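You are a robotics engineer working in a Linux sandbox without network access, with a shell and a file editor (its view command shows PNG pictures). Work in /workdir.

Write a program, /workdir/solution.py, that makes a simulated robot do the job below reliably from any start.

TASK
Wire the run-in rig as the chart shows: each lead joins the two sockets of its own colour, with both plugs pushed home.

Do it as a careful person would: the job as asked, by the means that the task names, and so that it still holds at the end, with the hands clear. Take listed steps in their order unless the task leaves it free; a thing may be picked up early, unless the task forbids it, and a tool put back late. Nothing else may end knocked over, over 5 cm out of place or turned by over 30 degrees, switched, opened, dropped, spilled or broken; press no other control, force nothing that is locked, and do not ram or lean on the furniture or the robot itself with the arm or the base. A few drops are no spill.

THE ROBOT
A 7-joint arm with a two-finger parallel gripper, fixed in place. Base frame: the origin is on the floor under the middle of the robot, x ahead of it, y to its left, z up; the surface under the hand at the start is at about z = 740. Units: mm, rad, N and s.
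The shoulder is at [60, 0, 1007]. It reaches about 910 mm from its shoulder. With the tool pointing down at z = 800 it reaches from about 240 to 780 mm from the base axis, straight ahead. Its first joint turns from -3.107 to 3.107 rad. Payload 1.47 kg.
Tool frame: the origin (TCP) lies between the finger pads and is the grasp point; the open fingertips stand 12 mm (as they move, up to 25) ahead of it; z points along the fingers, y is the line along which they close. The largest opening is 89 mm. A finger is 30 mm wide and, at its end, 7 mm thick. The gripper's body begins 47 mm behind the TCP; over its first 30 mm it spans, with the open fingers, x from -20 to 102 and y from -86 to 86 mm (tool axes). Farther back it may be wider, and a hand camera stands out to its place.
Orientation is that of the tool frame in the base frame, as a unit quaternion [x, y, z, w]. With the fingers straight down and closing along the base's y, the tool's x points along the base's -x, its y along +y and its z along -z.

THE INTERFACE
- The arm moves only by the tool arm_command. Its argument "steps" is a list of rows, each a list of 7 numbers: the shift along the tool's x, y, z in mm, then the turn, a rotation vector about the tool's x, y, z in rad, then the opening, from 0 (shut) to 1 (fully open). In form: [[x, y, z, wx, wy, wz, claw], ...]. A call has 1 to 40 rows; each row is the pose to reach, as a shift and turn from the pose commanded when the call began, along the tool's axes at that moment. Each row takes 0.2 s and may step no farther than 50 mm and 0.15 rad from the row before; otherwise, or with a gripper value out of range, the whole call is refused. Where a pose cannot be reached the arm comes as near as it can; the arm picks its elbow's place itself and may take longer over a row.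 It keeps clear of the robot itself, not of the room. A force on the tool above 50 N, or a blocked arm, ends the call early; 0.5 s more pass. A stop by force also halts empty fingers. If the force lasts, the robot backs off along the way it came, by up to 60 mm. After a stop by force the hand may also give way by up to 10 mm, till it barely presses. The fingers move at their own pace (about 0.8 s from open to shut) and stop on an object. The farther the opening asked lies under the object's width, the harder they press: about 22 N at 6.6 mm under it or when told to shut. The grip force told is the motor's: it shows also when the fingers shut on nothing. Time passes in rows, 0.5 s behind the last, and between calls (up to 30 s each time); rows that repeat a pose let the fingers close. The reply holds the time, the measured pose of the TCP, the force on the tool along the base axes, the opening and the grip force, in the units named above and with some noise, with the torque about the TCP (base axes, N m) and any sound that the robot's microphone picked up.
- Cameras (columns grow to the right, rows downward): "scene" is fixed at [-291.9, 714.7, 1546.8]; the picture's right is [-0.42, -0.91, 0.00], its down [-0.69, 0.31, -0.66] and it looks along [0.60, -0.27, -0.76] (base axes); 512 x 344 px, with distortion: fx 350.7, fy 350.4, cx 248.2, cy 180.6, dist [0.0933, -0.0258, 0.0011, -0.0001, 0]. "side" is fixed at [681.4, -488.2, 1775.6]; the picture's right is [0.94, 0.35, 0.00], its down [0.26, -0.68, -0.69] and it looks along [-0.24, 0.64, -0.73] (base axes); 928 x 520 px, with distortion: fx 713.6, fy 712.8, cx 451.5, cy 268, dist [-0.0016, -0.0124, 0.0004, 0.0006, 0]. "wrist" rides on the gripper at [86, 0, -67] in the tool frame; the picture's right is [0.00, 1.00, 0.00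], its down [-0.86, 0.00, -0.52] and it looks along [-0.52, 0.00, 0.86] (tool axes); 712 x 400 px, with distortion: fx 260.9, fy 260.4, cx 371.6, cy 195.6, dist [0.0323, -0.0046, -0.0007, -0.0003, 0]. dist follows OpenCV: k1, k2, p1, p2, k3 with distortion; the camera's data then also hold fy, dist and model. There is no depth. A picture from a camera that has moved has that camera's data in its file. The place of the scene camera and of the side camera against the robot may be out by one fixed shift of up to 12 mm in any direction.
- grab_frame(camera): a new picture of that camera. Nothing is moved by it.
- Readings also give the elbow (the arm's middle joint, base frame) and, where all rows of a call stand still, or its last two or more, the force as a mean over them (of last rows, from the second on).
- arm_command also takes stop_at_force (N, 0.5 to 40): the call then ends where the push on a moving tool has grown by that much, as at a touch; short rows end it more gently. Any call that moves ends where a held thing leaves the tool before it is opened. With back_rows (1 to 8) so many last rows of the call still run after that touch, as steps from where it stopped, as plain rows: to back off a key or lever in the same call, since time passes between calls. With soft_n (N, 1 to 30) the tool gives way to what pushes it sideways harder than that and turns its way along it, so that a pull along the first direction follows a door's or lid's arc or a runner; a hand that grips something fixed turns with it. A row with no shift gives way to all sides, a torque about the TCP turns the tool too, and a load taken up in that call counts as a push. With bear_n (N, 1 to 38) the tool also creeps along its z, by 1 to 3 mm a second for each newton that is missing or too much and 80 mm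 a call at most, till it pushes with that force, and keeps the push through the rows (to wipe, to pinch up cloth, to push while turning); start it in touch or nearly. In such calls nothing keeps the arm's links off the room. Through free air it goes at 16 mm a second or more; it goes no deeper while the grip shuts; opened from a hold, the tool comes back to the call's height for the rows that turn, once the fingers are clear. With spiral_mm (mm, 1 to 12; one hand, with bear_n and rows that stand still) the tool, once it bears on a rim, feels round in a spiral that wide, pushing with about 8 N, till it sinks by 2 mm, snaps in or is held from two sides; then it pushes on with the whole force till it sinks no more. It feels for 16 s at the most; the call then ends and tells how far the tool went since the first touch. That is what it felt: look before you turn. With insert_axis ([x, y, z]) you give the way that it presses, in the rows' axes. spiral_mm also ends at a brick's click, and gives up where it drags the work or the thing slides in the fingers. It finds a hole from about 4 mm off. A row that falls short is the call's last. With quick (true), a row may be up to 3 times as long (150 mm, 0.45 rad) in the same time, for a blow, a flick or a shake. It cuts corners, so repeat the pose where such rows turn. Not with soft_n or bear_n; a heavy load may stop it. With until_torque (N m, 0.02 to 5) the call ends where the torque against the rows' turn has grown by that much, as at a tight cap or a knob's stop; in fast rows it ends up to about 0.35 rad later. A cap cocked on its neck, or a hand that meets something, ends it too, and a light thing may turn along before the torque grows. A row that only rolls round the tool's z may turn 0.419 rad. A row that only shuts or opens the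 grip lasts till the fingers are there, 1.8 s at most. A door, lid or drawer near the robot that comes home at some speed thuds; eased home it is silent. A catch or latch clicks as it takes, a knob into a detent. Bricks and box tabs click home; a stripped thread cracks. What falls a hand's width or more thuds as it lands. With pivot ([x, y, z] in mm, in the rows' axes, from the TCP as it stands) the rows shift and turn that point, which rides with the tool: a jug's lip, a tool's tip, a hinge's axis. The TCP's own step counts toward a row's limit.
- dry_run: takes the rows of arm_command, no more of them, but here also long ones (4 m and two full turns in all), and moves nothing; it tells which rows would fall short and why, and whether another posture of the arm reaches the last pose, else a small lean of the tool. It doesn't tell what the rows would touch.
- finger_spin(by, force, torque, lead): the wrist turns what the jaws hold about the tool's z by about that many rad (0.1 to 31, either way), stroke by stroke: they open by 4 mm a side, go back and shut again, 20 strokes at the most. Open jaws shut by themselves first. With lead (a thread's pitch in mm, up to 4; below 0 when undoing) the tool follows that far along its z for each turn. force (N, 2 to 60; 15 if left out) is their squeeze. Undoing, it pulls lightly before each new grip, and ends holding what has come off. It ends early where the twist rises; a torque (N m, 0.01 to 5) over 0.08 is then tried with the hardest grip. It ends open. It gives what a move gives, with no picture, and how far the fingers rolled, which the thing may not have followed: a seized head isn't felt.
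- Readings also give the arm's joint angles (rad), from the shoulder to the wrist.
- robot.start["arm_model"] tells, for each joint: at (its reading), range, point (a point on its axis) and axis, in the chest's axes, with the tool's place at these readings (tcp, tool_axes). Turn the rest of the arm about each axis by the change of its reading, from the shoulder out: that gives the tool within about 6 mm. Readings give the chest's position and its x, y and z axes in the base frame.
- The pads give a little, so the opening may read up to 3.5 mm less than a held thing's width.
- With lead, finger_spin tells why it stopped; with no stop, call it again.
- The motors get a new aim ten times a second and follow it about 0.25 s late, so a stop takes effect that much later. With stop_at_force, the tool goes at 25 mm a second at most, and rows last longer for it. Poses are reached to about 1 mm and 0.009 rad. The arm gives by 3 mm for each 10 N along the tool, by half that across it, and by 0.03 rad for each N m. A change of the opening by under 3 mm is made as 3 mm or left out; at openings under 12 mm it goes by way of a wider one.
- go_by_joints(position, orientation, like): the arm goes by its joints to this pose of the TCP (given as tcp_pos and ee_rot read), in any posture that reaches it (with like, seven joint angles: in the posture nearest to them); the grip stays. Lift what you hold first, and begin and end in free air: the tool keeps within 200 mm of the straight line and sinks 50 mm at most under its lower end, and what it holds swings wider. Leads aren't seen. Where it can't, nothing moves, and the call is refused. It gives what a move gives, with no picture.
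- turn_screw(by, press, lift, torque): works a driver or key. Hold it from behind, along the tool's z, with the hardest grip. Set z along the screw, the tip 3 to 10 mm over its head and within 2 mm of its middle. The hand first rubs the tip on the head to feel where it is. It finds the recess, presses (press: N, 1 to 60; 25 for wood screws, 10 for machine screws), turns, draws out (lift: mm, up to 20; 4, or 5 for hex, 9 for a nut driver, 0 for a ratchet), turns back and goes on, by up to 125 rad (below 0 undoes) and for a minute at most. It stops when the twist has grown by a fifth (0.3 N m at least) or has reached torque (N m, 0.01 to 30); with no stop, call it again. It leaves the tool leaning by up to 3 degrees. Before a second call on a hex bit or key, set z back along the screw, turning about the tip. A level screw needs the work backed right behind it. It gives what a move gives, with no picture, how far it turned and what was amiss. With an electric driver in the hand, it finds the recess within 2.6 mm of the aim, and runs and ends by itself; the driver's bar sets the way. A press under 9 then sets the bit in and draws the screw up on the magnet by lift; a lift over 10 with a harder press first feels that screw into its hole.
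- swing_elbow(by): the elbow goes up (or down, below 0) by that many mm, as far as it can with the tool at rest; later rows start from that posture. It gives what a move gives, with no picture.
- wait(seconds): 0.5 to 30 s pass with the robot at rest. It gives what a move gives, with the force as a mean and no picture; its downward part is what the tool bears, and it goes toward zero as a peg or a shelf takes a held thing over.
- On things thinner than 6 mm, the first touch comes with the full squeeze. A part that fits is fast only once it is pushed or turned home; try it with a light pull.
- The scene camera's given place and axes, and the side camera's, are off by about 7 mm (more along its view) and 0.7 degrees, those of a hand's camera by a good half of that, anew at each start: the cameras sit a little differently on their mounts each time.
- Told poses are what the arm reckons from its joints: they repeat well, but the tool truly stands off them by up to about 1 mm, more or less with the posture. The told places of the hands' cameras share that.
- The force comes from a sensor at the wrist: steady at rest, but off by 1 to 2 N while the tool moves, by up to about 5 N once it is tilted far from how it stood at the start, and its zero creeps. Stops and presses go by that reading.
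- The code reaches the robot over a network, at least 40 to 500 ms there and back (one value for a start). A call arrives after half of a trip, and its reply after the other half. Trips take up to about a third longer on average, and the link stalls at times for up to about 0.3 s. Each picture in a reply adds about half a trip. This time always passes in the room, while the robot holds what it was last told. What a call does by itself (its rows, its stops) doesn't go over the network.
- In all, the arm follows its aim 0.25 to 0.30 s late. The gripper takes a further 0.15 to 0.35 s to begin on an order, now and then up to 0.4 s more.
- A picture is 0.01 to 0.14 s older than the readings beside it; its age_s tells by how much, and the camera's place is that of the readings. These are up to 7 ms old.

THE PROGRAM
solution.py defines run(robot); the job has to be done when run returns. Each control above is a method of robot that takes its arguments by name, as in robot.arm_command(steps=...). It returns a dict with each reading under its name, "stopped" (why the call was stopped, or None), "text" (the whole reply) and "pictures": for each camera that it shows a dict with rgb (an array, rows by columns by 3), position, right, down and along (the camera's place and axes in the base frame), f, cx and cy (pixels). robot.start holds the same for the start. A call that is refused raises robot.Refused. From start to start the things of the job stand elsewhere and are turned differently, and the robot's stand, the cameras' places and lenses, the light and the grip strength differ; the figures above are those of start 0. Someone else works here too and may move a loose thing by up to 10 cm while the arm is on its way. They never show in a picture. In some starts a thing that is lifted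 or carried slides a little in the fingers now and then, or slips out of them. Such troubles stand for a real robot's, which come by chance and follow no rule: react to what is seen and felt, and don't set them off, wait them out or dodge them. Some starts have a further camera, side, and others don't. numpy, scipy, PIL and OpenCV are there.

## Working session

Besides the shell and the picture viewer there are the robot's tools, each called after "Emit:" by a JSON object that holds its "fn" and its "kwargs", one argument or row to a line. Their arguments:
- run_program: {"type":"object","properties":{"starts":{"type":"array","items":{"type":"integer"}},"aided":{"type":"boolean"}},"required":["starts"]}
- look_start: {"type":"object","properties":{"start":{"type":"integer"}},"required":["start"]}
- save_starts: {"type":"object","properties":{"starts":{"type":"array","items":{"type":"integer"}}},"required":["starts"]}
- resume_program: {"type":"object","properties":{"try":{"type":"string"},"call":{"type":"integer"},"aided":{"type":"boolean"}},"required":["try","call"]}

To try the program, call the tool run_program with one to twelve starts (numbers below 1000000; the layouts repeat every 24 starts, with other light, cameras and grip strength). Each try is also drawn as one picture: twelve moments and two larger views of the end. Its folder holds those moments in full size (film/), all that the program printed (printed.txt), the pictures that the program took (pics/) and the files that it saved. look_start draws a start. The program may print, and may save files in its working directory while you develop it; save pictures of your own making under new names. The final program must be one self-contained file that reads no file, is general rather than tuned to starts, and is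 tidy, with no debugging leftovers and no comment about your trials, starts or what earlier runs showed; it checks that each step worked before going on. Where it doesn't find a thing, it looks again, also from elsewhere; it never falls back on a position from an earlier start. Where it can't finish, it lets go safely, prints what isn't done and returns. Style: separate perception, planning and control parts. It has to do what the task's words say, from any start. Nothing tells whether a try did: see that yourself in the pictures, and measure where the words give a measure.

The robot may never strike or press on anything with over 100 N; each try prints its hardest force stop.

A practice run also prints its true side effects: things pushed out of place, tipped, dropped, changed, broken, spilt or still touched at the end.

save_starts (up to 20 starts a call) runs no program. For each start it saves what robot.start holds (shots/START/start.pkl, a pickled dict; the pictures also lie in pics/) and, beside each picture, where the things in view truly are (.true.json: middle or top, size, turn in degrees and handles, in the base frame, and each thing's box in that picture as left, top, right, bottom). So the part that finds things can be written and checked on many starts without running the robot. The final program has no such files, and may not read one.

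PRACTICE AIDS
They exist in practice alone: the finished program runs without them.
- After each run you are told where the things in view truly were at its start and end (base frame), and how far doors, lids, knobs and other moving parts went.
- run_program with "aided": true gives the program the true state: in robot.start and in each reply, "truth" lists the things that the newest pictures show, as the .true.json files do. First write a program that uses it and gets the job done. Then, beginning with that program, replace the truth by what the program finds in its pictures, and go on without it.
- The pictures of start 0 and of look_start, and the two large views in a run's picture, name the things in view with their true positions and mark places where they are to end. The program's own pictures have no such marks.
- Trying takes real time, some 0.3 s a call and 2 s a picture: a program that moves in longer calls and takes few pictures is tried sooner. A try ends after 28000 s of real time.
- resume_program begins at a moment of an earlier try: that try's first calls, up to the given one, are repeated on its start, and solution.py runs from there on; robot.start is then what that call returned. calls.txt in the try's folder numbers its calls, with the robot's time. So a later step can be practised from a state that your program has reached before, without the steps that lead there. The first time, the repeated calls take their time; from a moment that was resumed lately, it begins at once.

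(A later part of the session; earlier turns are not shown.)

```bash
cd /workdir; cat parts/p0_head.py parts/p1_see.py
```

```text
"""Wires the run-in rig: every lead is plugged into the two sockets of its own colour.

Perception  finds the socket row, calibrates the hand camera on it and fits a plug model to pictures.
Planning    chooses the next plug, its socket, a free grip and a posture of the arm.
Control     picks, carries, lines up, pushes home and checks each plug.
Units are mm, rad and N; places are in the base frame unless a name says otherwise.
"""
import functools
import itertools

import cv2
import numpy as np
from scipy import ndimage
from scipy.optimize import least_squares
from scipy.spatial.transform import Rotation

UP = np.array([0.0, 0.0, 1.0])
COLOURS = ("red", "black", "yellow", "green", "blue")
NOMINAL_BENCH_Z = 740.0

# The rig in its own frame: x into the socket face, y to the left, z up from the bench.
SOCKETS = (("red", 241), ("black", 204), ("red", 126), ("black", 89), ("yellow", -9),
           ("green", -46), ("blue", -83), ("yellow", -167), ("green", -204), ("blue", -241))
SOCKET_HEIGHT = 46.2
DISC_RADIUS = 10.5
RIG_BOXES = (((0, 72), (-266, 312), (0, 60)),
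             ((69, 240), (-270, 314), (0, 128)),
             ((85, 240), (-262, -145), (0, 182)),
             ((220, 450), (-240, 240), (0, 270)))

# A plug in its own frame: x along the pin, from the middle of its length.
PIN_TIP, BODY_FRONT, BODY_REAR, BOOT_END = 30.0, 12.0, -18.0, -30.0
BODY_HALF, PIN_RADIUS, CORD_RADIUS = 6.5, 2.0, 2.2
PIN_LENGTH = PIN_TIP - BODY_FRONT
CORD_LENGTH = 290.0

MAX_OPENING = 88.8


# ======================================================================== geometry

def unit(v):
    return np.asarray(v, float) / np.linalg.norm(v)


def turn(rotvec):
    return cv2.Rodrigues(np.array(rotvec, float))[0]


def rotvec_of(matrix):
    return Rotation.from_matrix(matrix).as_rotvec()


def level(heading):
    return np.array([np.cos(heading), np.sin(heading), 0.0])


def heading_of(v):
    return float(np.arctan2(v[1], v[0]))


def wrap(angle):
    return (angle + np.pi) % (2 * np.pi) - np.pi


def grid(*values):
    return np.array(list(itertools.product(*values)), float)


def corners(box):
    return grid(*box)


def box_distance(points, box):
    """Distance of points from an axis-parallel box; negative inside it."""
    low, high = np.array(box, float).T
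    excess = np.maximum(low - points, points - high)
    return np.linalg.norm(np.maximum(excess, 0), axis=-1) + np.minimum(excess.max(-1), 0)


class Pose:
    """A frame: its origin p and its axes as the columns of R."""

    def __init__(self, p, R):
        self.p, self.R = np.array(p, float), np.array(R, float)

    @classmethod
    def lying(cls, p, heading):
        return cls(p, turn(heading * UP))

    @property
    def heading(self):
        return heading_of(self.R[:, 0])

    def __mul__(self, other):
        return Pose(self.p + self.R @ other.p, self.R @ other.R)

    def inverse(self):
        return Pose(-self.R.T @ self.p, self.R.T)

    def to_base(self, points):
        return np.asarray(points, float) @ self.R.T + self.p

    def to_local(self, points):
        return (np.asarray(points, float) - self.p) @ self.R

    def shifted(self, shift):
        return Pose(self.p + shift, self.R)

    def at_height(self, z):
        return Pose([self.p[0], self.p[1], z], self.R)

    def nudged(self, step):
        """Moved by a shift and a rotation vector in its own axes."""
        return self * Pose(step[:3], turn(step[3:6]))

    def step_to(self, other):
        """The shift and rotation vector, in its own axes, that lead to another pose."""
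        return np.r_[self.to_local(other.p), rotvec_of(self.R.T @ other.R)]

    def near(self, other, distance, angle):
        step = self.step_to(other)
        return np.linalg.norm(step[:3]) < distance and np.linalg.norm(step[3:]) < angle


def tool_pose(p, heading, lean=0.0, roll=0.0):
    """The hand pointing down with its camera looking along heading; lean tips the fingers that way."""
    forward = level(heading)
    axes = np.column_stack([-forward, np.cross(UP, forward), -UP])
    return Pose(p, axes @ turn([0, -lean, 0]) @ turn([roll, 0, 0]))


def finger_reach(opening):
    """How far the fingertips stand ahead of the TCP."""
    return float(np.interp(opening, [0, 26, 44, 66, 89], [25.6, 25.4, 23.8, 19.5, 12.0]))


def hand_boxes(opening):
    """Boxes in the tool frame that enclose the hand, the two fingertips first."""
    half, tip = opening / 2, finger_reach(opening)
    steps = ((15.3, 7.5, 0, 21), (16, 12.5, 21, 39), (18, 22, 39, 50), (20, 28, 50, 60), (20, 36, 60, 75))
    fingers = [((-x, x), tuple(sorted((side * half, side * (half + y)))), (tip - far, tip - near))
               for x, y, near, far in steps for side in (-1, 1)]
    return fingers + [((-20, 34), (-58, 58), (-77, -50)), ((-65, 45), (-62, 62), (-220, -77)),
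                      ((66, 102), (-18, 18), (-95, -47))]


# ======================================================================== perception

BLUR_GROWTH = 0.8        # by so much the bright tip of a pin reaches too far in a picture
HOME_GAP = 1.8           # the gap that the body's rounded edge leaves at a plug that is home

def read(image, pixels):
    """Bilinear values of an image at an array of pixel positions."""
    u = np.clip(pixels[..., 0], 0, image.shape[1] - 1.001)
    v = np.clip(pixels[..., 1], 0, image.shape[0] - 1.001)
    i, j = v.astype(int), u.astype(int)
    a, b = v - i, u - j
    if image.ndim == 3:
        a, b = a[..., None], b[..., None]
    upper = image[i, j] * (1 - b) + image[i, j + 1] * b
    lower = image[i + 1, j] * (1 - b) + image[i + 1, j + 1] * b
    return upper * (1 - a) + lower * a


def ramp(value, zero, one):
    return np.clip((value - zero) / (one - zero), 0, 1)


class View:
    """A picture of the hand camera, with the tool's pose and opening when it was taken."""

    def __init__(self, picture, tool, opening, mount):
        self.rgb = np.asarray(picture["rgb"], np.float32)
        self.shape = self.rgb.shape[:2]
        self.focal = np.array([picture["f"], picture.get("fy", picture["f"])], float)
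        self.centre = np.array([picture["cx"], picture["cy"]], float)
        self.dist = np.array(picture.get("dist", np.zeros(5)), float)
        axes = np.array([picture["right"], picture["down"], picture["along"]], float).T
        self.told = Pose(picture["position"], Rotation.from_matrix(axes).as_matrix())
        self.tool, self.opening = tool, opening
        self.set_mount(mount)

    def set_mount(self, mount):
        """Corrects the told place of the camera by a shift and turn in its own axes."""
        self.camera = self.told.nudged(mount)

    def project(self, points):
        local = self.camera.to_local(points)
        flat = np.clip(local[..., :2] / np.maximum(local[..., 2:], 1e-3), -2.2, 2.2)
        x, y = flat[..., 0], flat[..., 1]
        k1, k2, p1, p2, k3 = self.dist
        r2 = np.minimum(x * x + y * y, 4.0)
        gain = 1 + r2 * (k1 + r2 * (k2 + r2 * k3))
        u = x * gain + 2 * p1 * x * y + p2 * (r2 + 2 * x * x)
        v = y * gain + p1 * (r2 + 2 * y * y) + 2 * p2 * x * y
        return np.stack([u, v], -1) * self.focal + self.centre

    def on_plane(self, pixels, point, normal=UP):
        pixels = np.asarray(pixels, float)
        matrix = np.array([[self.focal[0], 0, self.centre[0]], [0, self.focal[1], self.centre[1]], [0, 0, 1]])
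        flat = cv2.undistortPoints(pixels.reshape(-1, 1, 2), matrix, self.dist)[:, 0]
        rays = np.c_[flat, np.ones(len(flat))] @ self.camera.R.T
        reach = (np.asarray(point) - self.camera.p) @ normal / (rays @ normal + 1e-12)
        reach = np.where(reach > 0, np.minimum(reach, 1e4), 1e4)
        return (self.camera.p + rays * reach[:, None]).reshape(pixels.shape[:-1] + (3,))

    def pixel_size(self, points):
        return self.camera.to_local(points)[..., 2] / self.focal[0]

    def shows(self, points, margin=0.0):
        pixels = self.project(points)
        limit = np.array(self.shape[::-1]) - 1 - margin
        return np.all((pixels >= margin) & (pixels <= limit), -1) & (self.pixel_size(points) > 0)

    def sample(self, points, image=None):
        return read(self.rgb if image is None else image, self.project(points))

    def cover(self, frame, boxes):
        """Mask of the pixels covered by boxes given in a frame."""
        mask = np.zeros(self.shape, np.uint8)
        for box in boxes:
            ends = corners(box)
            points = frame.to_base(np.concatenate([np.linspace(a, b, 9) for a, b in itertools.combinations(ends, 2)]))
            points = points[self.pixel_size(points) > 0.02]
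            if len(points) > 2:
                hull = cv2.convexHull(np.round(self.project(points) * 8).astype(np.int32))
                cv2.fillConvexPoly(mask, hull, 1, shift=3)
        return mask > 0

    def segment(self, bench_colour):
        """Per pixel: how much it looks like each lead colour, and whether the hand hides it."""
        r, g, b = np.moveaxis((cv2.GaussianBlur(self.rgb, (0, 0), 0.5) + 4) / (bench_colour + 4), -1, 0)
        maps = {"red": ramp((r - g - np.maximum(g - b, 0)) / r, 0.10, 0.42),
                "green": ramp((g - r - np.maximum(b - g, 0)) / g, 0.10, 0.40),
                "blue": ramp((b - np.maximum(r, g)) / b, 0.17, 0.40),
                "yellow": ramp((np.minimum(r, g) - b) / g, 0.12, 0.42)}
        coloured = ramp(np.max(list(maps.values()), 0), 0.1, 0.5)
        maps["black"] = ramp(1.5 * r - 0.5 * b, 0.60, 0.40) * (1 - coloured)
        self.maps, self.bench_colour = maps, bench_colour
        self.hidden = self.cover(self.tool, hand_boxes(self.opening)[:-1])


def bench_colour_in(view, rig=None):
    """The bench's colour in this light: in front of the rig or, lacking that, the commonest warm tone."""
    if rig is None:
        pixels = view.rgb[::3, ::3].reshape(-1, 3) + 1
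        warmth = np.log(pixels[:, 0] / pixels[:, 2])
        warm = pixels[(warmth > 0.12) & (warmth < 0.6) & (pixels[:, 1] > 0.5 * np.percentile(pixels[:, 1], 95))]
        return np.median(warm if len(warm) > 200 else pixels, 0)
    ahead, left = np.meshgrid(np.arange(-200, -40, 5.0), np.arange(-300, 300, 5.0))
    points = rig.frame.to_base(np.stack([ahead, left, 0 * ahead], -1).reshape(-1, 3))
    return np.median(view.sample(points[view.shows(points)]), 0)


class Rig:
    """The rig's frame and the centres of its socket holes."""

    def __init__(self, holes):
        self.holes = np.array(holes, float)
        offsets = np.array([offset for _, offset in SOCKETS], float)
        left, middle = np.polyfit(offsets, self.holes, 1)
        self.frame = Pose.lying(middle - SOCKET_HEIGHT * UP, heading_of(left) - np.pi / 2)
        self.heading, self.bench_z = self.frame.heading, self.frame.p[2]
        self.inward, self.left = self.frame.R[:, 0], self.frame.R[:, 1]

    def sockets_of(self, colour):
        return [k for k, (name, _) in enumerate(SOCKETS) if name == colour]

    def seat(self, socket):
        """The pose of a plug that is pushed home in a socket."""
        return Pose(self.holes[socket] - BODY_FRONT * self.inward, self.frame.R)

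    def clearance(self, points):
        local = self.frame.to_local(points)
        return np.min([box_distance(local, box) for box in RIG_BOXES], 0)


def round_spots(view):
    """Colour and place, at socket height, of every small round patch of colour."""
    spots = []
    for colour in COLOURS:
        mask = ndimage.binary_fill_holes(view.maps[colour] > 0.5).astype(np.uint8)
        count, labels, stats, middles = cv2.connectedComponentsWithStats(mask)
        for k in range(1, count):
            area = stats[k, cv2.CC_STAT_AREA]
            if not 10 < area < 1500:
                continue
            rows, columns = np.nonzero(labels == k)
            ellipse = 4 * np.pi * np.sqrt(max(np.linalg.det(np.cov(columns, rows)), 1e-3))
            place = view.on_plane(middles[k], (NOMINAL_BENCH_Z + SOCKET_HEIGHT) * UP)
            if area > 0.85 * ellipse and area * view.pixel_size(place) ** 2 < 700:
                spots.append((colour, place))
    return spots


def find_rig(view):
    """Matches the row of sockets to the round patches in a picture; None if it is not there."""
    spots = round_spots(view)
    if len(spots) < 4:
        return None
    places = np.array([place for _, place in spots])
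    offsets = np.array([offset for _, offset in SOCKETS], float)
    alike = np.array([[colour == name for name, _ in SOCKETS] for colour, _ in spots])
    best, best_score = None, 3.2
    for (i, a), (j, b) in itertools.combinations(zip(*np.nonzero(alike)), 2):
        if i == j or abs(offsets[a] - offsets[b]) < 70:
            continue
        left = (places[i] - places[j]) / (offsets[a] - offsets[b])
        holes = places[i] + np.outer(offsets - offsets[a], left)
        if abs(np.linalg.norm(left) - 1) > 0.08 or np.cross(left, UP) @ (holes[4] - view.camera.p) < 20:
            continue
        misses = np.where(alike, np.linalg.norm(places[:, None] - holes, axis=-1), np.inf).min(0)
        score = np.sum(ramp(misses, 12, 4))
        if score > best_score:
            best, best_score = holes, score
    return None if best is None else Rig(best)


def find_disc(view, colour, guess, rig, search):
    """The centre of a socket's disc near a guess, in the plane of the face; None if it is not seen whole."""
    ticks = np.arange(-search - 16, search + 16.1, 0.5)
    across, up = np.meshgrid(ticks, ticks)
    patch = view.sample(guess + across[..., None] * rig.left + up[..., None] * UP, view.maps[colour])
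    radius = np.hypot(*np.meshgrid(np.arange(-16, 16.1, 0.5), np.arange(-16, 16.1, 0.5)))
    inner, outer = (radius > 4) & (radius < 9.5), (radius > 11.5) & (radius < 15)
    match = cv2.matchTemplate(patch.astype(np.float32), (inner / inner.sum() - outer / outer.sum()).astype(np.float32),
                              cv2.TM_CCORR)
    _, contrast, _, (column, row) = cv2.minMaxLoc(match)
    centre = guess + (column * 0.5 - search) * rig.left + (row * 0.5 - search) * UP
    if contrast < 0.35 or not view.shows(centre, 14 / view.pixel_size(centre)):
        return None
    angles = np.linspace(0, 2 * np.pi, 48, endpoint=False)
    spokes = np.outer(np.cos(angles), rig.left) + np.outer(np.sin(angles), UP)
    circle = np.c_[np.cos(angles), np.sin(angles), np.ones_like(angles)]
    radii = np.arange(7, 14.1, 0.25)
    for _ in range(3):
        profile = view.sample(centre + spokes[:, None] * radii[:, None])
        disc, face = np.median(profile[:, :4], (0, 1)), np.median(profile[:, -4:], (0, 1))
        share = (profile - face) @ (disc - face) / max(np.sum((disc - face) ** 2), 1.0)
        edge = radii[0] - 0.125 + 0.25 * np.clip(share, 0, 1).sum(1)
        fit = least_squares(lambda x: circle @ x - edge, [0, 0, DISC_RADIUS], loss="cauchy", f_scale=0.3)
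        centre = centre + fit.x[0] * rig.left + fit.x[1] * UP
    whole = np.mean(np.abs(fit.fun) < 0.7) > 0.85 and abs(fit.x[2] - DISC_RADIUS) < 1.0
< truncated lines 345-468 >
...our, pixels, ignore)
            keep = (np.abs(np.minimum(body, pin)) < 3.5 * blur + 1) & (weight > 0) & ~behind_boot(view, now, pixels)
            if colour != "yellow":
                near_pin = pin < 3.5 * blur + 1
                own, weight = np.maximum(own, brass * near_pin), weight * np.where(near_pin, 1, 1 - brass)
            samples.append((view, pixels[keep], own[keep], weight[keep]))

        def errors(x):
            terms = []
            for view, pixels, own, weight in samples:
                distance = np.minimum(*outline_distances(view, pose.nudged(x), pixels)) - x[6]
                terms.append((0.5 - 0.5 * np.tanh(distance / (1.4 * blur)) - own) * weight)
            return np.concatenate(terms + [0.6 * x[:6] / spread, [0.6 * x[6] / 0.4]])

        x = least_squares(errors, x, x_scale=scale, max_nfev=8, xtol=1e-3, ftol=1e-3).x
    pose = pose.nudged(x)
    return pose, min(plug_score(view, colour, pose, ignore) for view, ignore in sights)


def plug_score(view, colour, pose, ignore):
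    """How well a plug at this pose explains the picture: filled outline, free rim, a brass pin that ends."""
    pixels = pixels_around(view, pose, 6).reshape(-1, 2)
    body, pin = outline_distances(view, pose, pixels)
    own, brass, weight = evidence_at(view, colour, pixels, ignore)
    weight = weight * ~behind_boot(view, pose, pixels)
    outside = np.minimum(body, pin)
    inside, rim, on_pin = body < -0.7, (outside > 1.0) & (outside < 4), (pin < -0.3) & (body > 1.0)
    if weight[inside].sum() < 0.45 * max(inside.sum(), 10):
        return 0.0

    def mean(values, where, otherwise):
        return (values[where] @ weight[where] + 2 * otherwise) / (weight[where].sum() + 2)

    def seen_at(x, image):
        points = pose.to_base([[x, y, 0] for y in np.arange(-6, 6.1)])
        return np.max(view.sample(points, image) * (view.sample(points, ignore) < 0.1) * view.shows(points))

    filled = max(mean(own, inside, 0) - mean(own, rim, 0.3), 0)
    has_pin = ramp(mean(brass, on_pin, 0.25), 0.05, 0.45)
    runs_on = min(seen_at(PIN_TIP + gap, view.maps[colour]) for gap in (7, 12, 17))
    return float(filled * (0.5 + 0.5 * has_pin) * (1 - 0.3 * runs_on))


def match_plug(view, colour, poses, ignore, reach):
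    """Of several trial poses, the one and the pixel shift (up to reach) that suit the picture best."""
    best = (-np.inf, None, None)
    for pose in poses:
        pixels = pixels_around(view, pose, 4)
        body, pin = outline_distances(view, pose, pixels)
        outside = np.minimum(body, pin)
        rim = (outside > 0.7) & (outside < 3.5) & ~behind_boot(view, pose, pixels)
        on_pin = (pin < 0) & (body > 0)
        low, high = pixels[0, 0] - reach, pixels[-1, -1] + reach
        area = np.stack(np.meshgrid(np.arange(low[0], high[0] + 1), np.arange(low[1], high[1] + 1)), -1)
        own, brass, weight = evidence_at(view, colour, area, ignore)
        terms = (((own - 0.5) * weight, (body < 0) * 1.0 - rim), ((brass - 0.4) * weight, 2.0 * on_pin))
        match = sum(cv2.matchTemplate(image.astype(np.float32), mask.astype(np.float32), cv2.TM_CCORR)
                    for image, mask in terms) / np.sum((body < 0) | rim)
        _, score, _, corner = cv2.minMaxLoc(match)
        if score > best[0]:
            best = (score, pose, np.array(corner) - reach)
    return best[1], best[2]


class Plug:
    """A loose plug as last seen; its trust fades when it may have moved."""

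    def __init__(self, colour, pose, score, view, ignore):
        self.colour, self.pose, self.trust, self.view, self.ignore = colour, pose, score, view, ignore
        self.pixel_size = float(np.linalg.norm(pose.p - view.camera.p) / view.focal[0])
        sides = np.array([-1, 1]) * (BODY_HALF + 0.7 + 2 * self.pixel_size)
        self.not_cords = ignore | view.cover(pose, [((BOOT_END, PIN_TIP + 2), sides, sides)])

    def cords_at(self, points, colours):
        """From 0 to 1: whether its picture shows a cord of one of these colours at any of the points."""
        own = leads_at(self.view, points, {self.colour} & colours) * (self.view.sample(points, self.not_cords) < 0.1)
        other = leads_at(self.view, points, colours - {self.colour}) * (self.view.sample(points, self.ignore) < 0.1)
        return float(ramp(np.sort(np.maximum(own, other) * self.view.shows(points))[-3], 0.4, 0.8))


LYING_SPREAD = (10, 10, 0.7, 0.08, 0.03, 0.5)


def beyond_bench_work(view, rig, seated):
    """Mask of the pixels where no loose plug can show: the hand, the rig and the plugs in their sockets."""
    mask = view.hidden | view.cover(rig.frame, [((x[0] + 1.5, x[1]), y, z) for x, y, z in RIG_BOXES])
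    for socket in seated:
        mask |= view.cover(rig.seat(socket), [((BOOT_END, BODY_FRONT), (-9, 9), (-9, 9))])
    return mask


def best_plug_at(view, colour, place, ignore, headings):
    """Pose and score of a plug that lies with its body near a place and points in one of these headings."""
    trials = [Pose.lying(place + 3 * level(heading), heading) for heading in headings]
    pose, shift = match_plug(view, colour, trials, ignore, int(16 / view.pixel_size(place)) + 1)
    pose = Pose(view.on_plane(view.project(pose.p) + shift, place), pose.R)
    return fit_plug([(view, ignore)], colour, pose, LYING_SPREAD)


def find_plugs(view, rig, colours, ignore):
    """The loose plugs of these colours that a view shows."""
    plugs, plane = [], (rig.bench_z + BODY_HALF) * UP
    for colour in colours:
        thickness = cv2.distanceTransform(((view.maps[colour] > 0.5) & ~ignore).astype(np.uint8), cv2.DIST_L2, 5)
        rows, columns = np.nonzero((thickness > 1.9) & (thickness >= ndimage.maximum_filter(thickness, 9)))
        if not len(rows):
            continue
        places = view.on_plane(np.c_[columns, rows], plane)
        local = rig.frame.to_local(places)
        size = view.pixel_size(places)
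        half_width = (thickness[rows, columns] - 0.5) * size
        likely = ((half_width > 3.8) & (half_width < 16) & (size < 2.2) & (rig.clearance(places) > 0)
                  & (local[:, 0] > -340) & (local[:, 0] < 160) & (np.abs(local[:, 1]) < 720))
        tried = []
        for k in sorted(np.nonzero(likely)[0], key=lambda k: abs(half_width[k] - 7)):
            if len(tried) >= 8 or any(np.linalg.norm(places[k] - other) < 20 for other in tried):
                continue
            tried.append(places[k])
            pose, score = best_plug_at(view, colour, places[k], ignore, np.radians(np.arange(0, 360, 12)))
            if 0.3 < score < 0.9 or colour == "yellow":
                about = pose.heading + np.radians([168, 180, 192])
                pose, score = max((pose, score), best_plug_at(view, colour, places[k], ignore, about), key=lambda f: f[1])
            twin = any(p.colour == colour and np.linalg.norm(p.pose.p - pose.p) < 12 for p in plugs)
            whole = view.shows(pose.to_base([[PIN_TIP, 0, 0], [BOOT_END, 0, 0]]), 3).all()
            if score > 0.5 and whole and not twin:
                plugs.append(Plug(colour, pose, score, view, ignore))
    return plugs


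def trace_cord(plug, bench_z):
    """Poses, 10 mm apart, along the cord behind a plug as far as it can be followed on the bench."""
    image = plug.view.maps[plug.colour] * ~plug.ignore
    pose = plug.pose.nudged([BOOT_END, 0, 0, 0, 0, 0]).at_height(bench_z + CORD_RADIUS + 1)
    poses = []
    for _ in range(10):
        headings = pose.heading + np.radians(np.arange(-32, 33, 4))
        rays = np.array([pose.p - np.outer(np.arange(4, 17, 3), level(heading)) for heading in headings])
        support = (plug.view.sample(rays, image) * plug.view.shows(rays)).mean(1)
        if support.max() < 0.5:
            break
        heading = np.average(headings, weights=ramp(support, 0.8 * support.max(), support.max()))
        pose = Pose.lying(pose.p - 10 * level(heading), heading)
        poses.append(pose)
    return poses


def shows_body(view, colour, plug):
    """Whether the top of a plug's body shows where a plug of this colour is thought to be."""
    top = plug.to_base(grid(np.arange(-15, -4), (-3, 0, 3), [BODY_HALF]))
    return view.sample(top, view.maps[colour]).mean() > 0.35


def find_pin(view, plug):
    """Where the visible part of a held plug's pin begins and ends, along the axis of its supposed pose, or None."""
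    along, across = np.arange(BODY_FRONT - 4, PIN_TIP + 14, 0.2), np.arange(-7, 7.01, 0.2)
    r, g, b = (view.sample(plug.to_base(grid(along, across, [0]))) / view.bench_colour).T
    brass = (r + 0.5 * g - 1.5 * b).reshape(len(along), len(across))
    offsets = np.arange(-2, 2.01, 0.1)
    middles = ramp(np.abs(across - offsets[:, None]), 2.0, 1.0)
    flanks = [ramp(np.abs(across - offsets[:, None] - side), 1.0, 0.5) for side in (-4, 4)]
    middle, *sides = (brass @ (mask / mask.sum(1, keepdims=True)).T for mask in [middles] + flanks)
    contrast = middle - np.maximum(*sides)
    column = np.argmax(np.maximum(contrast[along > BODY_FRONT + 6], 0).sum(0))
    profile = ndimage.uniform_filter1d(contrast[:, column], 5)
    peak = np.argmax(ndimage.uniform_filter1d(profile, 35))
    labels, _ = ndimage.label(profile > 0.5 * profile[peak])
    shown = along[labels == labels[peak]]
    return None if profile[peak] < 0.08 or shown[-1] > along[-3] else shown[[0, -1]]


def refine_hold(view, colour, held):
    """The pose in the tool frame that explains where a held plug's pin shows; None if the plug sits badly.

    The fingers centre the plug, so it can only have slid, risen or pitched about them.
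    """
    plug = view.tool * held
    if not shows_body(view, colour, plug):
        return None
    camera, pivot = plug.to_local(view.camera.p), held.inverse().p[0]
    ahead, above = np.array([BODY_FRONT, PIN_TIP]), np.array([BODY_HALF, 0])
    slopes = (ahead - camera[0]) / (camera[2] - above)
    expected = ahead + above * slopes + [0, PIN_RADIUS * (np.hypot(1, slopes[1]) - 1) + BLUR_GROWTH]
    if expected[0] > PIN_TIP - 4:
        return held
    seen = find_pin(view, plug)
    if seen is None:
        return None
    effects = np.c_[np.ones(2), slopes, slopes * (ahead - pivot) - above]
    gain = effects * np.square([1.2, 0.7, 0.04])
    slide, rise, pitch = gain.T @ np.linalg.solve(gain @ effects.T + 0.25 * np.eye(2), seen - expected)
    if abs(pitch) > 0.22 or abs(slide) > 6:
        return None
    return held.nudged([slide, 0, rise - pivot * pitch, 0, -pitch, 0])


def seat_gap(view, rig, socket):
    """How far the plug in a socket stands out from home; None if no plug shows there."""
    colour, seat = SOCKETS[socket][0], rig.seat(socket)
    gaps = np.arange(-3, PIN_LENGTH, 0.1)
    if not shows_body(view, colour, seat):
        return None

    def edge(points, positions):
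        """The position of the sharpest change of colour along rows of points."""
        colours = view.sample(points.reshape(len(positions), -1, 3)).mean(1)
        change = np.linalg.norm(ndimage.gaussian_filter1d(colours, 7, 0, order=1, mode="nearest"), axis=1)
        return positions[np.argmax(change)]

    lifts = np.arange(-2.5, 2.6, 0.1)
    rim = np.array([[BODY_FRONT, DISC_RADIUS * np.sin(a), DISC_RADIUS * np.cos(a)] for a in np.linspace(-0.4, 0.4, 7)])
    seat = seat.shifted(edge(seat.to_base(rim + lifts[:, None, None] * UP), lifts) * UP)
    slope = np.divide(*np.abs(seat.to_local(view.camera.p) - [BODY_FRONT, 0, 0])[[0, 2]])
    gaps = gaps[gaps > (BODY_HALF + 2.5 - DISC_RADIUS) * slope]
    return edge(seat.to_base(grid(BODY_FRONT - gaps, np.arange(-4, 4.1), [BODY_HALF])), gaps) - HOME_GAP


class Bench:
    """What is known of the rig and the leads."""

    def __init__(self):
        self.rig, self.mount, self.colour = None, np.zeros(6), None
        self.seated, self.loose, self.phantoms, self.views = set(), [], [], []

    def view_of(self, picture, tool, opening):
        view = View(picture, tool, opening, self.mount)
        view.segment(bench_colour_in(view) if self.colour is None else self.colour)
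        return view

    def open_sockets(self, colour):
        return [k for k, (name, _) in enumerate(SOCKETS) if name == colour and k not in self.seated]

    def loose_of(self, colour):
        return [plug for plug in self.loose if plug.colour == colour]

    def unseen_colours(self):
        return [colour for colour in COLOURS if len(self.loose_of(colour)) < len(self.open_sockets(colour))]

    def update(self, view, colours=COLOURS):
        """Merges the loose plugs of a view into the known ones and returns those just seen."""
        colours = [colour for colour in colours if self.open_sockets(colour)]
        ignore = beyond_bench_work(view, self.rig, self.seated)
        self.views = [(view, ignore)] + self.views[:7]
        found = find_plugs(view, self.rig, colours, ignore)
        for new in found:
            new.trust *= 0.7 ** sum(np.linalg.norm(new.pose.p - place) < 15 for place in self.phantoms)
        for colour in colours:
            plugs = [new for new in found if new.colour == colour]
            for old in self.loose_of(colour):
                self.loose.remove(old)
                same = [new for new in plugs if np.linalg.norm(new.pose.p - old.pose.p) < 25]
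                ends = old.pose.to_base([[PIN_TIP, 0, 0], [0, 0, 0], [BOOT_END, 0, 0]])
                in_sight = view.shows(ends, 5).all() and view.sample(ends, ignore).max() < 0.1
                sharp = np.linalg.norm(old.pose.p - view.camera.p) / view.focal[0] < max(1.3 * old.pixel_size, 0.9)
                if same and (sharp or same[0].trust > old.trust):
                    continue
                old.trust *= 0.6 if in_sight and sharp else 1.0
                plugs = [plug for plug in plugs if plug not in same] + [old]
            plugs = sorted((plug for plug in plugs if plug.trust > 0.3), key=lambda plug: -plug.trust)
            self.loose += plugs[:len(self.open_sockets(colour))]
        return [plug for plug in found if plug in self.loose]

    def forget(self, plug):
        if plug in self.loose:
            self.loose.remove(plug)

    def disturb(self, colour):
        """Notes that a lead has been handled, so that its other plug may lie elsewhere."""
        for plug in self.loose_of(colour):
            plug.trust *= 0.75

    def clutter(self, points, own_colour):
        """For points on the bench: how much the newest view of each shows another lead or the bench's edge."""
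        values = np.full(points.shape[:-1], np.nan)
        for view, ignore in self.views:
            fresh = np.isnan(values) & view.shows(points) & (view.sample(points, ignore) < 0.1)
            values[fresh] = leads_at(view, points[fresh], set(COLOURS) - {own_colour})
        return np.nan_to_num(values, nan=0.2)


def leads_at(view, points, colours):
    """How much a view shows any of these colours at points."""
    pixels = view.project(points)
    return np.max([np.zeros(len(points))] + [read(view.maps[colour], pixels) for colour in colours], 0)
```

```bash
cd /workdir; sed -n 195,325p parts/p1_see.py
```

```text
        fit = least_squares(lambda x: circle @ x - edge, [0, 0, DISC_RADIUS], loss="cauchy", f_scale=0.3)
        centre = centre + fit.x[0] * rig.left + fit.x[1] * UP
    whole = np.mean(np.abs(fit.fun) < 0.7) > 0.85 and abs(fit.x[2] - DISC_RADIUS) < 1.0
    return centre if whole else None


def find_hole(view, guess, rig):
    """The centre of a socket's hole, as the point about which the middle of its disc is symmetric."""
    across, up = grid(np.arange(-4.5, 4.6, 0.5), np.arange(-4.5, 4.6, 0.5)).T
    offsets = (np.outer(across, rig.left) + np.outer(up, UP))[np.hypot(across, up) < 4.6]

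    def asymmetry(shift):
        centre = guess + shift[0] * rig.left + shift[1] * UP
        patch = view.sample(centre + offsets)
        return (patch - patch[::-1]).ravel() / (2 * np.sqrt(patch.size * patch.var(0).mean()) + 1e-6)

    starts = itertools.product(np.arange(-2.5, 2.6, 0.5), repeat=2)
    fit = least_squares(asymmetry, min(starts, key=lambda shift: np.sum(asymmetry(shift) ** 2)), max_nfev=15)
    if np.linalg.norm(fit.fun) > 0.45 or np.abs(fit.x).max() > 3:
        return None
    return guess + fit.x[0] * rig.left + fit.x[1] * UP


def calibrate(views, rig, mount, search):
    """Adjusts the camera's mount and the sockets' places to the discs in several views.

    Returns the rig, the mount, the number of discs used in each view and the remaining error in pixels.
    """
    seen = []
    for n, view in enumerate(views):
        view.set_mount(mount)
        for k, (colour, _) in enumerate(SOCKETS):
            centre = find_disc(view, colour, rig.holes[k], rig, search) if view.shows(rig.holes[k]) else None
            if centre is not None:
                seen.append((n, k, view.project(centre)))
    counts = [sum(n == m for m, _, _ in seen) for n in range(len(views))]
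    if len(seen) < 4:
        return rig, mount, counts, np.inf
    layout = np.array([[0, offset, SOCKET_HEIGHT] for _, offset in SOCKETS], float)
    which, sockets, pixels = (np.array(column) for column in zip(*seen))

    def holes_for(x):
        return Pose.lying(x[6:9], x[9]).to_base(layout + x[10:].reshape(-1, 3))

    def errors(x):
        for view in views:
            view.set_mount(x[:6])
        shown = np.array([view.project(holes_for(x)) for view in views])
        return np.r_[(shown[which, sockets] - pixels).ravel() / 0.3, x[:3] / 6, x[3:6] / 0.01,
                     (x[8] - NOMINAL_BENCH_Z) / 2, x[10:] / 0.4]

    start = np.r_[mount, rig.frame.p, rig.heading, np.zeros(layout.size)]
    scale = np.r_[np.ones(3), np.full(3, 0.004), np.ones(3), 0.004, np.ones(layout.size)]
    x = least_squares(errors, start, loss="soft_l1", f_scale=1.5, x_scale=scale).x
    error = 0.3 * np.median(np.abs(errors(x)[:pixels.size]))
    return Rig(holes_for(x)), x[:6], counts, error


def plug_parts():
    """Points whose hulls are a plug's body, its boot with the first bit of cord, and its pin."""
    def ring(x, radius):
        angles = np.linspace(0, 2 * np.pi, 12, endpoint=False)
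        return np.c_[np.full(12, x), radius * np.cos(angles), radius * np.sin(angles)]

    def block(inset):
        x, y, z = inset
        return corners(((BODY_REAR + x, BODY_FRONT - x), (y - BODY_HALF, BODY_HALF - y), (z - BODY_HALF, BODY_HALF - z)))

    body = np.concatenate([block(0.6 * (1 - np.eye(3)[k])) for k in range(3)])
    boot = np.concatenate([ring(BODY_REAR, 4.7), ring(BOOT_END, 3.1)])
    pin = np.concatenate([ring(BODY_FRONT, PIN_RADIUS), ring(PIN_TIP - 0.8, PIN_RADIUS), ring(PIN_TIP, 1.3)])
    cord = np.concatenate([ring(BOOT_END, CORD_RADIUS), ring(BOOT_END - 12, CORD_RADIUS)])
    return body, boot, cord, pin


PLUG_PARTS = plug_parts()


def outline_distances(view, pose, pixels):
    """Signed pixel distances from the outline of a plug's coloured part and of its pin."""
    distances = []
    for part in PLUG_PARTS:
        points = view.project(pose.to_base(part))
        hull = points[cv2.convexHull(points.astype(np.float32), returnPoints=False)[:, 0]]
        sides = np.roll(hull, -1, 0) - hull
        normals = np.c_[sides[:, 1], -sides[:, 0]] / (np.linalg.norm(sides, axis=1, keepdims=True) + 1e-9)
        distances.append((pixels @ normals.T - np.sum(normals * hull, 1)).max(-1))
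    return np.min(distances[:3], 0), distances[3]


def pixels_around(view, pose, margin):
    """The grid of pixels that holds a plug's outline and a margin; it may reach out of the picture."""
    points = view.project(pose.to_base(np.concatenate(PLUG_PARTS)))
    low, high = np.floor(points.min(0) - margin).astype(int), np.ceil(points.max(0) + margin).astype(int)
    return np.stack(np.meshgrid(np.arange(low[0], high[0] + 1), np.arange(low[1], high[1] + 1)), -1)


def evidence_at(view, colour, pixels, ignore):
    """At whole pixels: the share of the lead's colour, the share of brass, and how far the pixel counts."""
    rows, columns = np.clip(pixels[..., 1], 0, view.shape[0] - 1), np.clip(pixels[..., 0], 0, view.shape[1] - 1)
    others = [view.maps[name][rows, columns] for name in COLOURS if name not in (colour, "black", "yellow")]
    weight = (1 - ramp(np.max(others, 0), 0.2, 0.6)) * ~ignore[rows, columns]
    weight = weight * (rows == pixels[..., 1]) * (columns == pixels[..., 0])
    return view.maps[colour][rows, columns], view.maps["yellow"][rows, columns], weight


def behind_boot(view, pose, pixels):
    """Whether pixels lie farther back than the first bit of cord, where its course is unknown."""
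    end, middle = view.project(pose.to_base([[BOOT_END - 5, 0, 0], [0, 0, 0]]))
    return (pixels - end) @ (middle - end) < 0


def fit_plug(sights, colour, pose, spread, rounds=3):
    """Fits a plug's outline to (view, ignored pixels) pairs; spread is the doubt in its six freedoms.

    Returns the pose and a score from 0 to 1.
    """
    spread = np.asarray(spread, float)
    scale = np.array([1, 1, 1, 0.05, 0.03, 0.03, 0.3])
    x = np.zeros(7)
    for blur in np.linspace(1.4, 0.6, rounds):
        samples = []
        for view, ignore in sights:
            now = pose.nudged(x)
            pixels = pixels_around(view, now, 5).reshape(-1, 2)
            body, pin = outline_distances(view, now, pixels)
            own, brass, weight = evidence_at(view, colour, pixels, ignore)
            keep = (np.abs(np.minimum(body, pin)) < 3.5 * blur + 1) & (weight > 0) & ~behind_boot(view, now, pixels)
            if colour != "yellow":
                near_pin = pin < 3.5 * blur + 1
                own, weight = np.maximum(own, brass * near_pin), weight * np.where(near_pin, 1, 1 - brass)
```

```bash
cd /workdir; cat parts/p2_plan.py
```

```text
# ======================================================================== planning

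GRIP_OPENING = 26.0
USUAL_SETBACK = 8.0      # of the TCP behind the middle of a plug
HOVER_HEIGHT = 70.0      # of the hand over a grip, where it looks at the plug
CARRY_HEIGHT = 100.0     # of the TCP over the bench
TURN_HEIGHT = 200.0      # of the TCP over the bench, where the wrist may turn right round
LANE = -95.0             # the hand travels at least this far in front of the face
DRAG_HEIGHT = 44.0       # of the TCP over the bench, where it draws a plug along by its cord
STAND_OFF = 24.0         # of the pin from the face, where plug and hole are both in sight
LEANS = np.radians([0, 6, 12, 22])
HOPELESS = 20.0          # the cost from which a grip is not tried

# Places to look from, in the rig's frame: TCP, then heading, lean and roll in degrees.
CALIBRATION_STATIONS = (((-155, 20, 310), (0, 0, 0)), ((-110, 220, 160), (0, 0, -20)), ((-95, 120, 120), (-30, 0, 0)),
                        ((-85, 0, 160), (0, 20, 0)), ((-120, -200, 160), (-10, 0, 15)))
SEARCH_STATIONS = tuple(((x, y, z), (y / 30, 0, 0)) for x, z in ((-75, 140), (-170, 150)) for y in range(-390, 391, 130))


class Kinematics:
    """Joint angles for poses of the tool, from the told model of the arm."""

    def __init__(self, start):
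        model = start["arm_model"]
        chest = Pose(start["chest position"], np.transpose(start["chest axes"]))
        self.rest = np.array(model["at"], float)
        self.points = chest.to_base(model["point"])
        self.axes = np.array([unit(chest.R @ axis) for axis in model["axis"]])
        self.tool = chest * Pose(model["tcp"], np.transpose(model["tool_axes"]))
        self.shoulder = self.points[0]
        self.low, self.high = np.transpose(model["range"]) + np.array([[0.06], [-0.06]])
        self.low[2:5], self.high[2], self.high[4] = (-1.3, 0.75, -1.1), 1.3, 1.1

    def forward(self, joints):
        pose = Pose(np.zeros(3), np.eye(3))
        for point, axis, angle in zip(self.points, self.axes, joints - self.rest):
            rotation = turn(axis * angle)
            pose = pose * Pose(point - rotation @ point, rotation)
        return pose * self.tool

    def distance(self, place):
        return float(np.linalg.norm((place - self.shoulder)[:2]))

    def postures(self, pose):
        """The joint angles that reach a pose with the elbow up: two sets near the stop of the wrist's roll."""
        def errors(joints):
            return np.r_[self.forward(joints).step_to(pose) * [1, 1, 1, 300, 300, 300], joints[2], joints[4]]

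        azimuth = heading_of(pose.p - self.shoulder)
        roll = wrap(azimuth - pose.heading)
        postures = []
        for last in {roll, roll - 2 * np.pi * np.sign(roll)} if abs(roll) > 2.3 else {roll}:
            guess = np.clip([azimuth, 0.4, 0, 1.8, 0, 1.0, last], self.low + 0.01, self.high - 0.01)
            fit = least_squares(errors, guess, bounds=(self.low, self.high), max_nfev=30, ftol=1e-3)
            if np.linalg.norm(fit.fun[:6]) < 0.5:
                postures.append(fit.x)
        return postures

    @staticmethod
    def connected(first, second):
        """Whether the hand gets from one posture to the other by the shorter turn."""
        return abs((second - first) @ [1, 0, 1, 0, 0, 0, -1]) < 2.6

    def effort(self, posture, present):
        return 0.5 * posture[2] ** 2 + (0 if self.connected(present, posture) else 0.5)

    def best_posture(self, pose, present, direct=False):
        """The easiest posture for a pose, or None; with direct, only one that needs no full turn of the wrist."""
        postures = [posture for posture in self.postures(pose) if not direct or self.connected(present, posture)]
        return min(postures, key=lambda posture: self.effort(posture, present), default=None)


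@functools.lru_cache(maxsize=None)
def hand_points(opening):
    return np.concatenate([grid(*(np.linspace(low, high, 3) for low, high in box)) for box in hand_boxes(opening)])


def hand_clearance(tool, opening, spheres):
    """The least distance of the hand from spheres, given as rows of centre and radius."""
    if not len(spheres):
        return np.inf
    local = tool.to_local(spheres[:, :3])
    return min(np.min(box_distance(local, box) - spheres[:, 3]) for box in hand_boxes(opening))


def plug_spheres(poses):
    along = np.array([[x, 0, 0] for x in (-28, -21, -13, -3, 7, 16, 22, 28)], float)
    radii = [3.3, 4.7, 7, 7, 7, 2, 2, 2]
    return np.array([np.c_[pose.to_base(along), radii] for pose in poses]).reshape(-1, 4)


def cord_spheres(rig, socket):
    """Where the cord of a seated plug is likely to hang, up to the middle of the lead's loop."""
    span = SOCKETS[sum(rig.sockets_of(SOCKETS[socket][0])) - socket][1] - SOCKETS[socket][1]
    radius, lengths = abs(span) / 2, np.arange(8, CORD_LENGTH / 2 + 8, 11)
    straight = np.minimum(lengths, (CORD_LENGTH - np.pi * radius) / 2)
    angles = (lengths - straight) / radius
    points = np.c_[BOOT_END - straight - radius * np.sin(angles), span / 2 * (1 - np.cos(angles)),
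                   -40 * ramp(lengths, 0, 130) ** 1.5]
    return np.c_[rig.seat(socket).to_base(points), 3 + lengths / 12]


class Grip:
    """A way to take hold of a lead.

    part is "body" if the plug can go in as it is held, else "end" or "cord"; gap is that of the fingertips
    over the bench; crowding is the share of the cost that comes from other leads.
    """

    def __init__(self, plug, spot, part="body", backwards=False, opening=GRIP_OPENING):
        self.plug, self.spot, self.part, self.backwards, self.opening = plug, spot, part, backwards, opening
        self.gap, self.least_lean = 0.8 if part == "cord" else 1.5, 0.0
        self.cost, self.crowding, self.bare = 0.0, 0.0, True

    def tool(self, bench_z, lean=0.0):
        """The pose of the hand that has its fingertips on the spot."""
        tool = tool_pose(np.zeros(3), self.spot.heading, lean)
        tips = np.r_[self.spot.p[:2], bench_z + self.gap + 15 * np.sin(lean)]
        return tool.shifted(tips - finger_reach(self.opening) * tool.R[:, 2])


class Pick:
    """A grip with the hand's pose and posture for it.

    direct: the plug can go straight to its socket; ready: the hand already hovers over the grip.
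    """

    def __init__(self, grip, tool, posture, direct, ready, cost):
        self.grip, self.tool, self.posture, self.direct, self.ready, self.cost = grip, tool, posture, direct, ready, cost


class Planner:
    """Chooses what to do next, and how, from what is known of the bench."""

    def __init__(self, kinematics, bench):
        self.kinematics, self.bench = kinematics, bench
        self.failed_grips, self.failed_sockets = [], []

    def station(self, place, angles, joints):
        """A pose to look from, given in the rig's frame and turned a little if the arm gets there more easily so."""
        rig, kinematics, options = self.bench.rig, self.kinematics, []
        heading, lean, roll = np.radians(angles)
        for swing in (0, -0.2, 0.2, -0.45, 0.45):
            pose = tool_pose(rig.frame.to_base(place), rig.heading + heading + swing, lean, roll)
            options += [(abs(swing) + kinematics.effort(posture, joints), pose) for posture in kinematics.postures(pose)]
        return min(options, key=lambda option: option[0])[1] if options else None

    def in_lane(self, pose, height):
        """The pose drawn back to the lane in front of the rig, at a height over the bench."""
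        rig = self.bench.rig
        ahead = max(rig.frame.to_local(pose.p)[0] - LANE, 0)
        return pose.shifted(-ahead * rig.inward).at_height(rig.bench_z + height)

    def clears_rig(self, tool, opening, margin=2.0):
        return self.bench.rig.clearance(tool.to_base(hand_points(round(opening)))).min() > margin

    def blocking(self, tool, opening, sockets):
        """The cost of having the hand here while these sockets are taken: by a plug, its stiff cord end or its loop."""
        rig, cost = self.bench.rig, 0.0
        for socket in sockets:
            if np.linalg.norm(rig.holes[socket] - tool.p) < 260:
                cord = cord_spheres(rig, socket)
                cost += (20 * ramp(hand_clearance(tool, opening, plug_spheres([rig.seat(socket)])), 3, 1)
                         + 5 * ramp(hand_clearance(tool, opening, cord[:3]), 2, -3)
                         + 1.5 * ramp(hand_clearance(tool, opening, cord[3:]), 3, -8))
        return cost

    def spots_on(self, plug):
        """Where the fingers may close on a lead: each spot with its cost and part, and whether the hand faces backwards."""
        lying = Pose.lying(plug.pose.p, plug.pose.heading)
        spots = [(lying.nudged([-setback, 0, 0, 0, 0, 0]), cost, part) for setback, cost, part in
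                 ((USUAL_SETBACK, 0, "body"), (15, 0.9, "body"), (22, 2.5, "body"), (-5, 5, "end"))]
        spots += [(pose, 6 + 0.4 * k, "cord") for k, pose in enumerate(trace_cord(plug, self.bench.rig.bench_z)[1::2])]
        return [entry for spot, cost, part in spots for entry in (
            (spot, cost, part, False),
            (spot.nudged([0, 0, 0, 0, 0, np.pi]), max(cost, 3) + 3, "cord" if part == "cord" else "end", True))]

    def weigh_cords(self, grip):
        """Notes the cost of the cords that lie or hang where the fingers go; a shallow grip stays above those beside."""
        plug, floor = grip.plug, grip.spot.at_height(self.bench.rig.bench_z)
        length, sides = np.arange(-16, 17, 2), np.outer([-1, 1], np.arange(9, grip.opening / 2 + 9, 2)).ravel()
        others, seated = set(COLOURS) - {plug.colour}, {SOCKETS[k][0] for k in self.bench.seated}
        beside = plug.cords_at(floor.to_base(grid(length, sides, [CORD_RADIUS])), set(COLOURS))
        across = plug.cords_at(floor.to_base(grid(length, (-4, 0, 4), [4 if grip.part == "cord" else 15])), others)
        hanging = plug.cords_at(floor.to_base(grid(length, np.r_[sides, -4, 0, 4], (18, 34))), others & seated)
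        shallow = max(beside, hanging) > 0.5 and grip.part != "cord"
        grip.gap, grip.bare = 5.3 if shallow else grip.gap, max(beside, across, hanging) < 0.5
        grip.crowding += (1.0 if shallow else 4 * beside) + 6 * across + 1.5 * hanging

    def grips_for(self, plug):
        """The grips that keep clear of the rig, the cheapest first."""
        bench, bench_z = self.bench, self.bench.rig.bench_z
        neighbours = plug_spheres([other.pose for other in bench.loose if other is not plug])
        grips = []
        for (spot, cost, part, backwards), opening in itertools.product(self.spots_on(plug), (GRIP_OPENING, 21.0)):
            grip = Grip(plug, spot, part, backwards, opening)
            grip.least_lean = next((lean for lean in LEANS if self.clears_rig(grip.tool(bench_z, lean), opening)), None)
            if grip.least_lean is not None:
                self.weigh_cords(grip)
                tool = grip.tool(bench_z, grip.least_lean)
                grip.crowding += (10 * ramp(hand_clearance(tool, opening, neighbours), 1.5, -1)
                                  + self.blocking(tool, opening, bench.seated)
                                  + 3 * sum(spot.near(other, 9, 0.3) for other in self.failed_grips))
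                grip.cost = cost + 0.4 * (opening < GRIP_OPENING) + 5 * grip.least_lean + grip.crowding
                grips.append(grip)
        return sorted(grips, key=lambda grip: grip.cost)

    def pairing_cost(self, plug, socket):
        """The cost of a lead's first plug going to this socket: a crossed cord, or the other plug dragged along."""
        rig, hole, cost = self.bench.rig, self.bench.rig.holes[socket], 0.0
        for twin in (other.pose.p for other in self.bench.loose_of(plug.colour) if other is not plug):
            rest = rig.holes[sum(rig.sockets_of(plug.colour)) - socket]
            side = (plug.pose.p - twin) @ rig.left
            cost += (3 * (side * (hole - rest) @ rig.left < 0) + 1 * (side * (hole - twin) @ rig.left < 0)
                     + max(np.linalg.norm(twin - hole) - CORD_LENGTH, 0) / 100)
        return cost

    def urgency_cost(self, plug, grips, hand):
        """Why a plug should wait: it is crowded, doubtful or far. One that is awkward anyhow needs the room now."""
        awkward = min(grip.cost - grip.crowding for grip in grips)
        return (grips[0].cost - 1.3 * awkward + 3 * (1 - plug.trust) + np.linalg.norm(plug.pose.p - hand) / 700
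                + max(self.kinematics.distance(plug.pose.p) - 715, 0) / 30
                + 2.5 * (len(self.bench.open_sockets(plug.colour)) - 1))

    def next_move(self, hand):
        """The plug and socket that begin the order in which the plugs are least in each other's way, or None."""
        bench = self.bench
        plugs, now, blocked = [], [], []
        for plug in bench.loose:
            grips = self.grips_for(plug)
            if grips and grips[0].cost < HOPELESS:
                plugs.append(plug)
                now.append(self.urgency_cost(plug, grips, hand))
                tool = Grip(plug, self.spots_on(plug)[0][0]).tool(bench.rig.bench_z)
                blocked.append([min(self.blocking(tool, GRIP_OPENING, [k]), 8) for k in range(len(SOCKETS))])
        pairing = {(n, k): self.pairing_cost(plug, k) for n, plug in enumerate(plugs) for k in bench.open_sockets(plug.colour)}

        def options(left, taken):
            for (n, k), pair in pairing.items():
                if n in left and k not in taken:
                    first = all(SOCKETS[other][0] != plugs[n].colour for other in taken)
                    yield pair * first + sum(blocked[n][other] for other in taken) + rest(left - {n}, taken | {k}), n, k

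        @functools.lru_cache(maxsize=None)
        def rest(left, taken):
            return min((cost for cost, _, _ in options(left, taken)), default=0.0)

        moves = [(cost + now[n] + 2 * self.failed_sockets.count(k), n, k)
                 for cost, n, k in options(frozenset(range(len(plugs))), frozenset())]
        return (plugs[min(moves)[1]], min(moves)[2]) if moves else None

    def plan_pick(self, plug, socket, joints, loyalty=0.0):
        """The best way to pick up a plug that is bound for a socket; None if there is none.

        loyalty is the cost of a pick over which the hand does not yet hover.
        """
        rig, kinematics, best = self.bench.rig, self.kinematics, None
        below = kinematics.forward(joints).shifted(-HOVER_HEIGHT * UP)

        @functools.lru_cache(maxsize=None)
        def at_socket(lean):
            return kinematics.postures(tool_pose(rig.seat(socket).p + 20 * UP, rig.heading, lean))

        for grip in self.grips_for(plug):
            if grip.cost >= (HOPELESS if best is None else min(best.cost, HOPELESS)):
                break
            for lean in LEANS[LEANS >= grip.least_lean]:
                tool = grip.tool(rig.bench_z, lean)
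                postures = kinematics.postures(tool) if self.clears_rig(tool, grip.opening) else []
                for posture in postures:
                    onward = [other for other in at_socket(lean) if kinematics.connected(posture, other)]
                    direct = bool(onward) and grip.part == "body"
                    ready = kinematics.connected(joints, posture) and below.near(tool, 25, 0.3)
                    cost = grip.cost + 5 * (lean - grip.least_lean) + kinematics.effort(posture, joints) + loyalty * (not ready)
                    cost += kinematics.effort(onward[0], posture) if direct else 3.5 * (grip.part == "body")
                    if best is None or cost < best.cost:
                        best = Pick(grip, tool, posture, direct, ready, cost)
                if postures:
                    break
        return best

    def plan_set_down(self, colour, tool, held, joints, dragged):
        """The hand's pose that lays a plug on a free spot, from where it is easily picked up again.

        held is the plug's pose in the tool frame; a dragged plug trails behind the hand on its cord.
        """
        bench, rig = self.bench, self.bench.rig
        here = (tool * held).p
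        anchors = [rig.seat(k).p for k in rig.sockets_of(colour) if k in bench.seated]
        targets = []
        for x, y, heading in grid(np.arange(-200, -79, 20), np.arange(-400, 401, 20), np.radians([0, -30, 30, -65, 65])):
            spot = Pose.lying(rig.frame.to_base([x, y, BODY_HALF]), rig.heading + heading)
            target, distance = spot * held.inverse(), np.linalg.norm((spot.p - here)[:2])
            if distance < 260 and rig.frame.to_local(target.p)[0] > -235:
                cost = (abs(heading) + distance / 120 + max(x + 100, 0) / 20
                        + sum(max(np.linalg.norm(spot.p - anchor) - 200, 0) / 10 for anchor in anchors)
                        + max(self.kinematics.distance(spot.p) - 660, 0) / 20
                        + 3 * sum(np.linalg.norm(spot.p - other.p) < 30 for other in self.failed_grips)
                        + 4 * dragged * abs(wrap(heading_of(tool.p - target.p) - spot.heading)))
                targets.append((cost, spot, target))
        area = grid(np.arange(-36, 37, 3), np.arange(-24, 25, 3), [0])
        neighbours = plug_spheres([other.pose for other in bench.loose])
        targets = [(cost + 50 * bench.clutter(spot.to_base(area), colour).mean()
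                    + self.blocking(Grip(None, spot).tool(rig.bench_z), GRIP_OPENING, bench.seated)
                    + self.blocking(target, GRIP_OPENING, bench.seated) + 5 * (hand_clearance(target, 40, neighbours) < 3), target)
                   for cost, spot, target in sorted(targets, key=lambda entry: entry[0])[:250]]
        for _, target in sorted(targets, key=lambda entry: entry[0])[:60]:
            if self.clears_rig(target, GRIP_OPENING) and self.kinematics.best_posture(target, joints, True) is not None:
                return target
        return None
```

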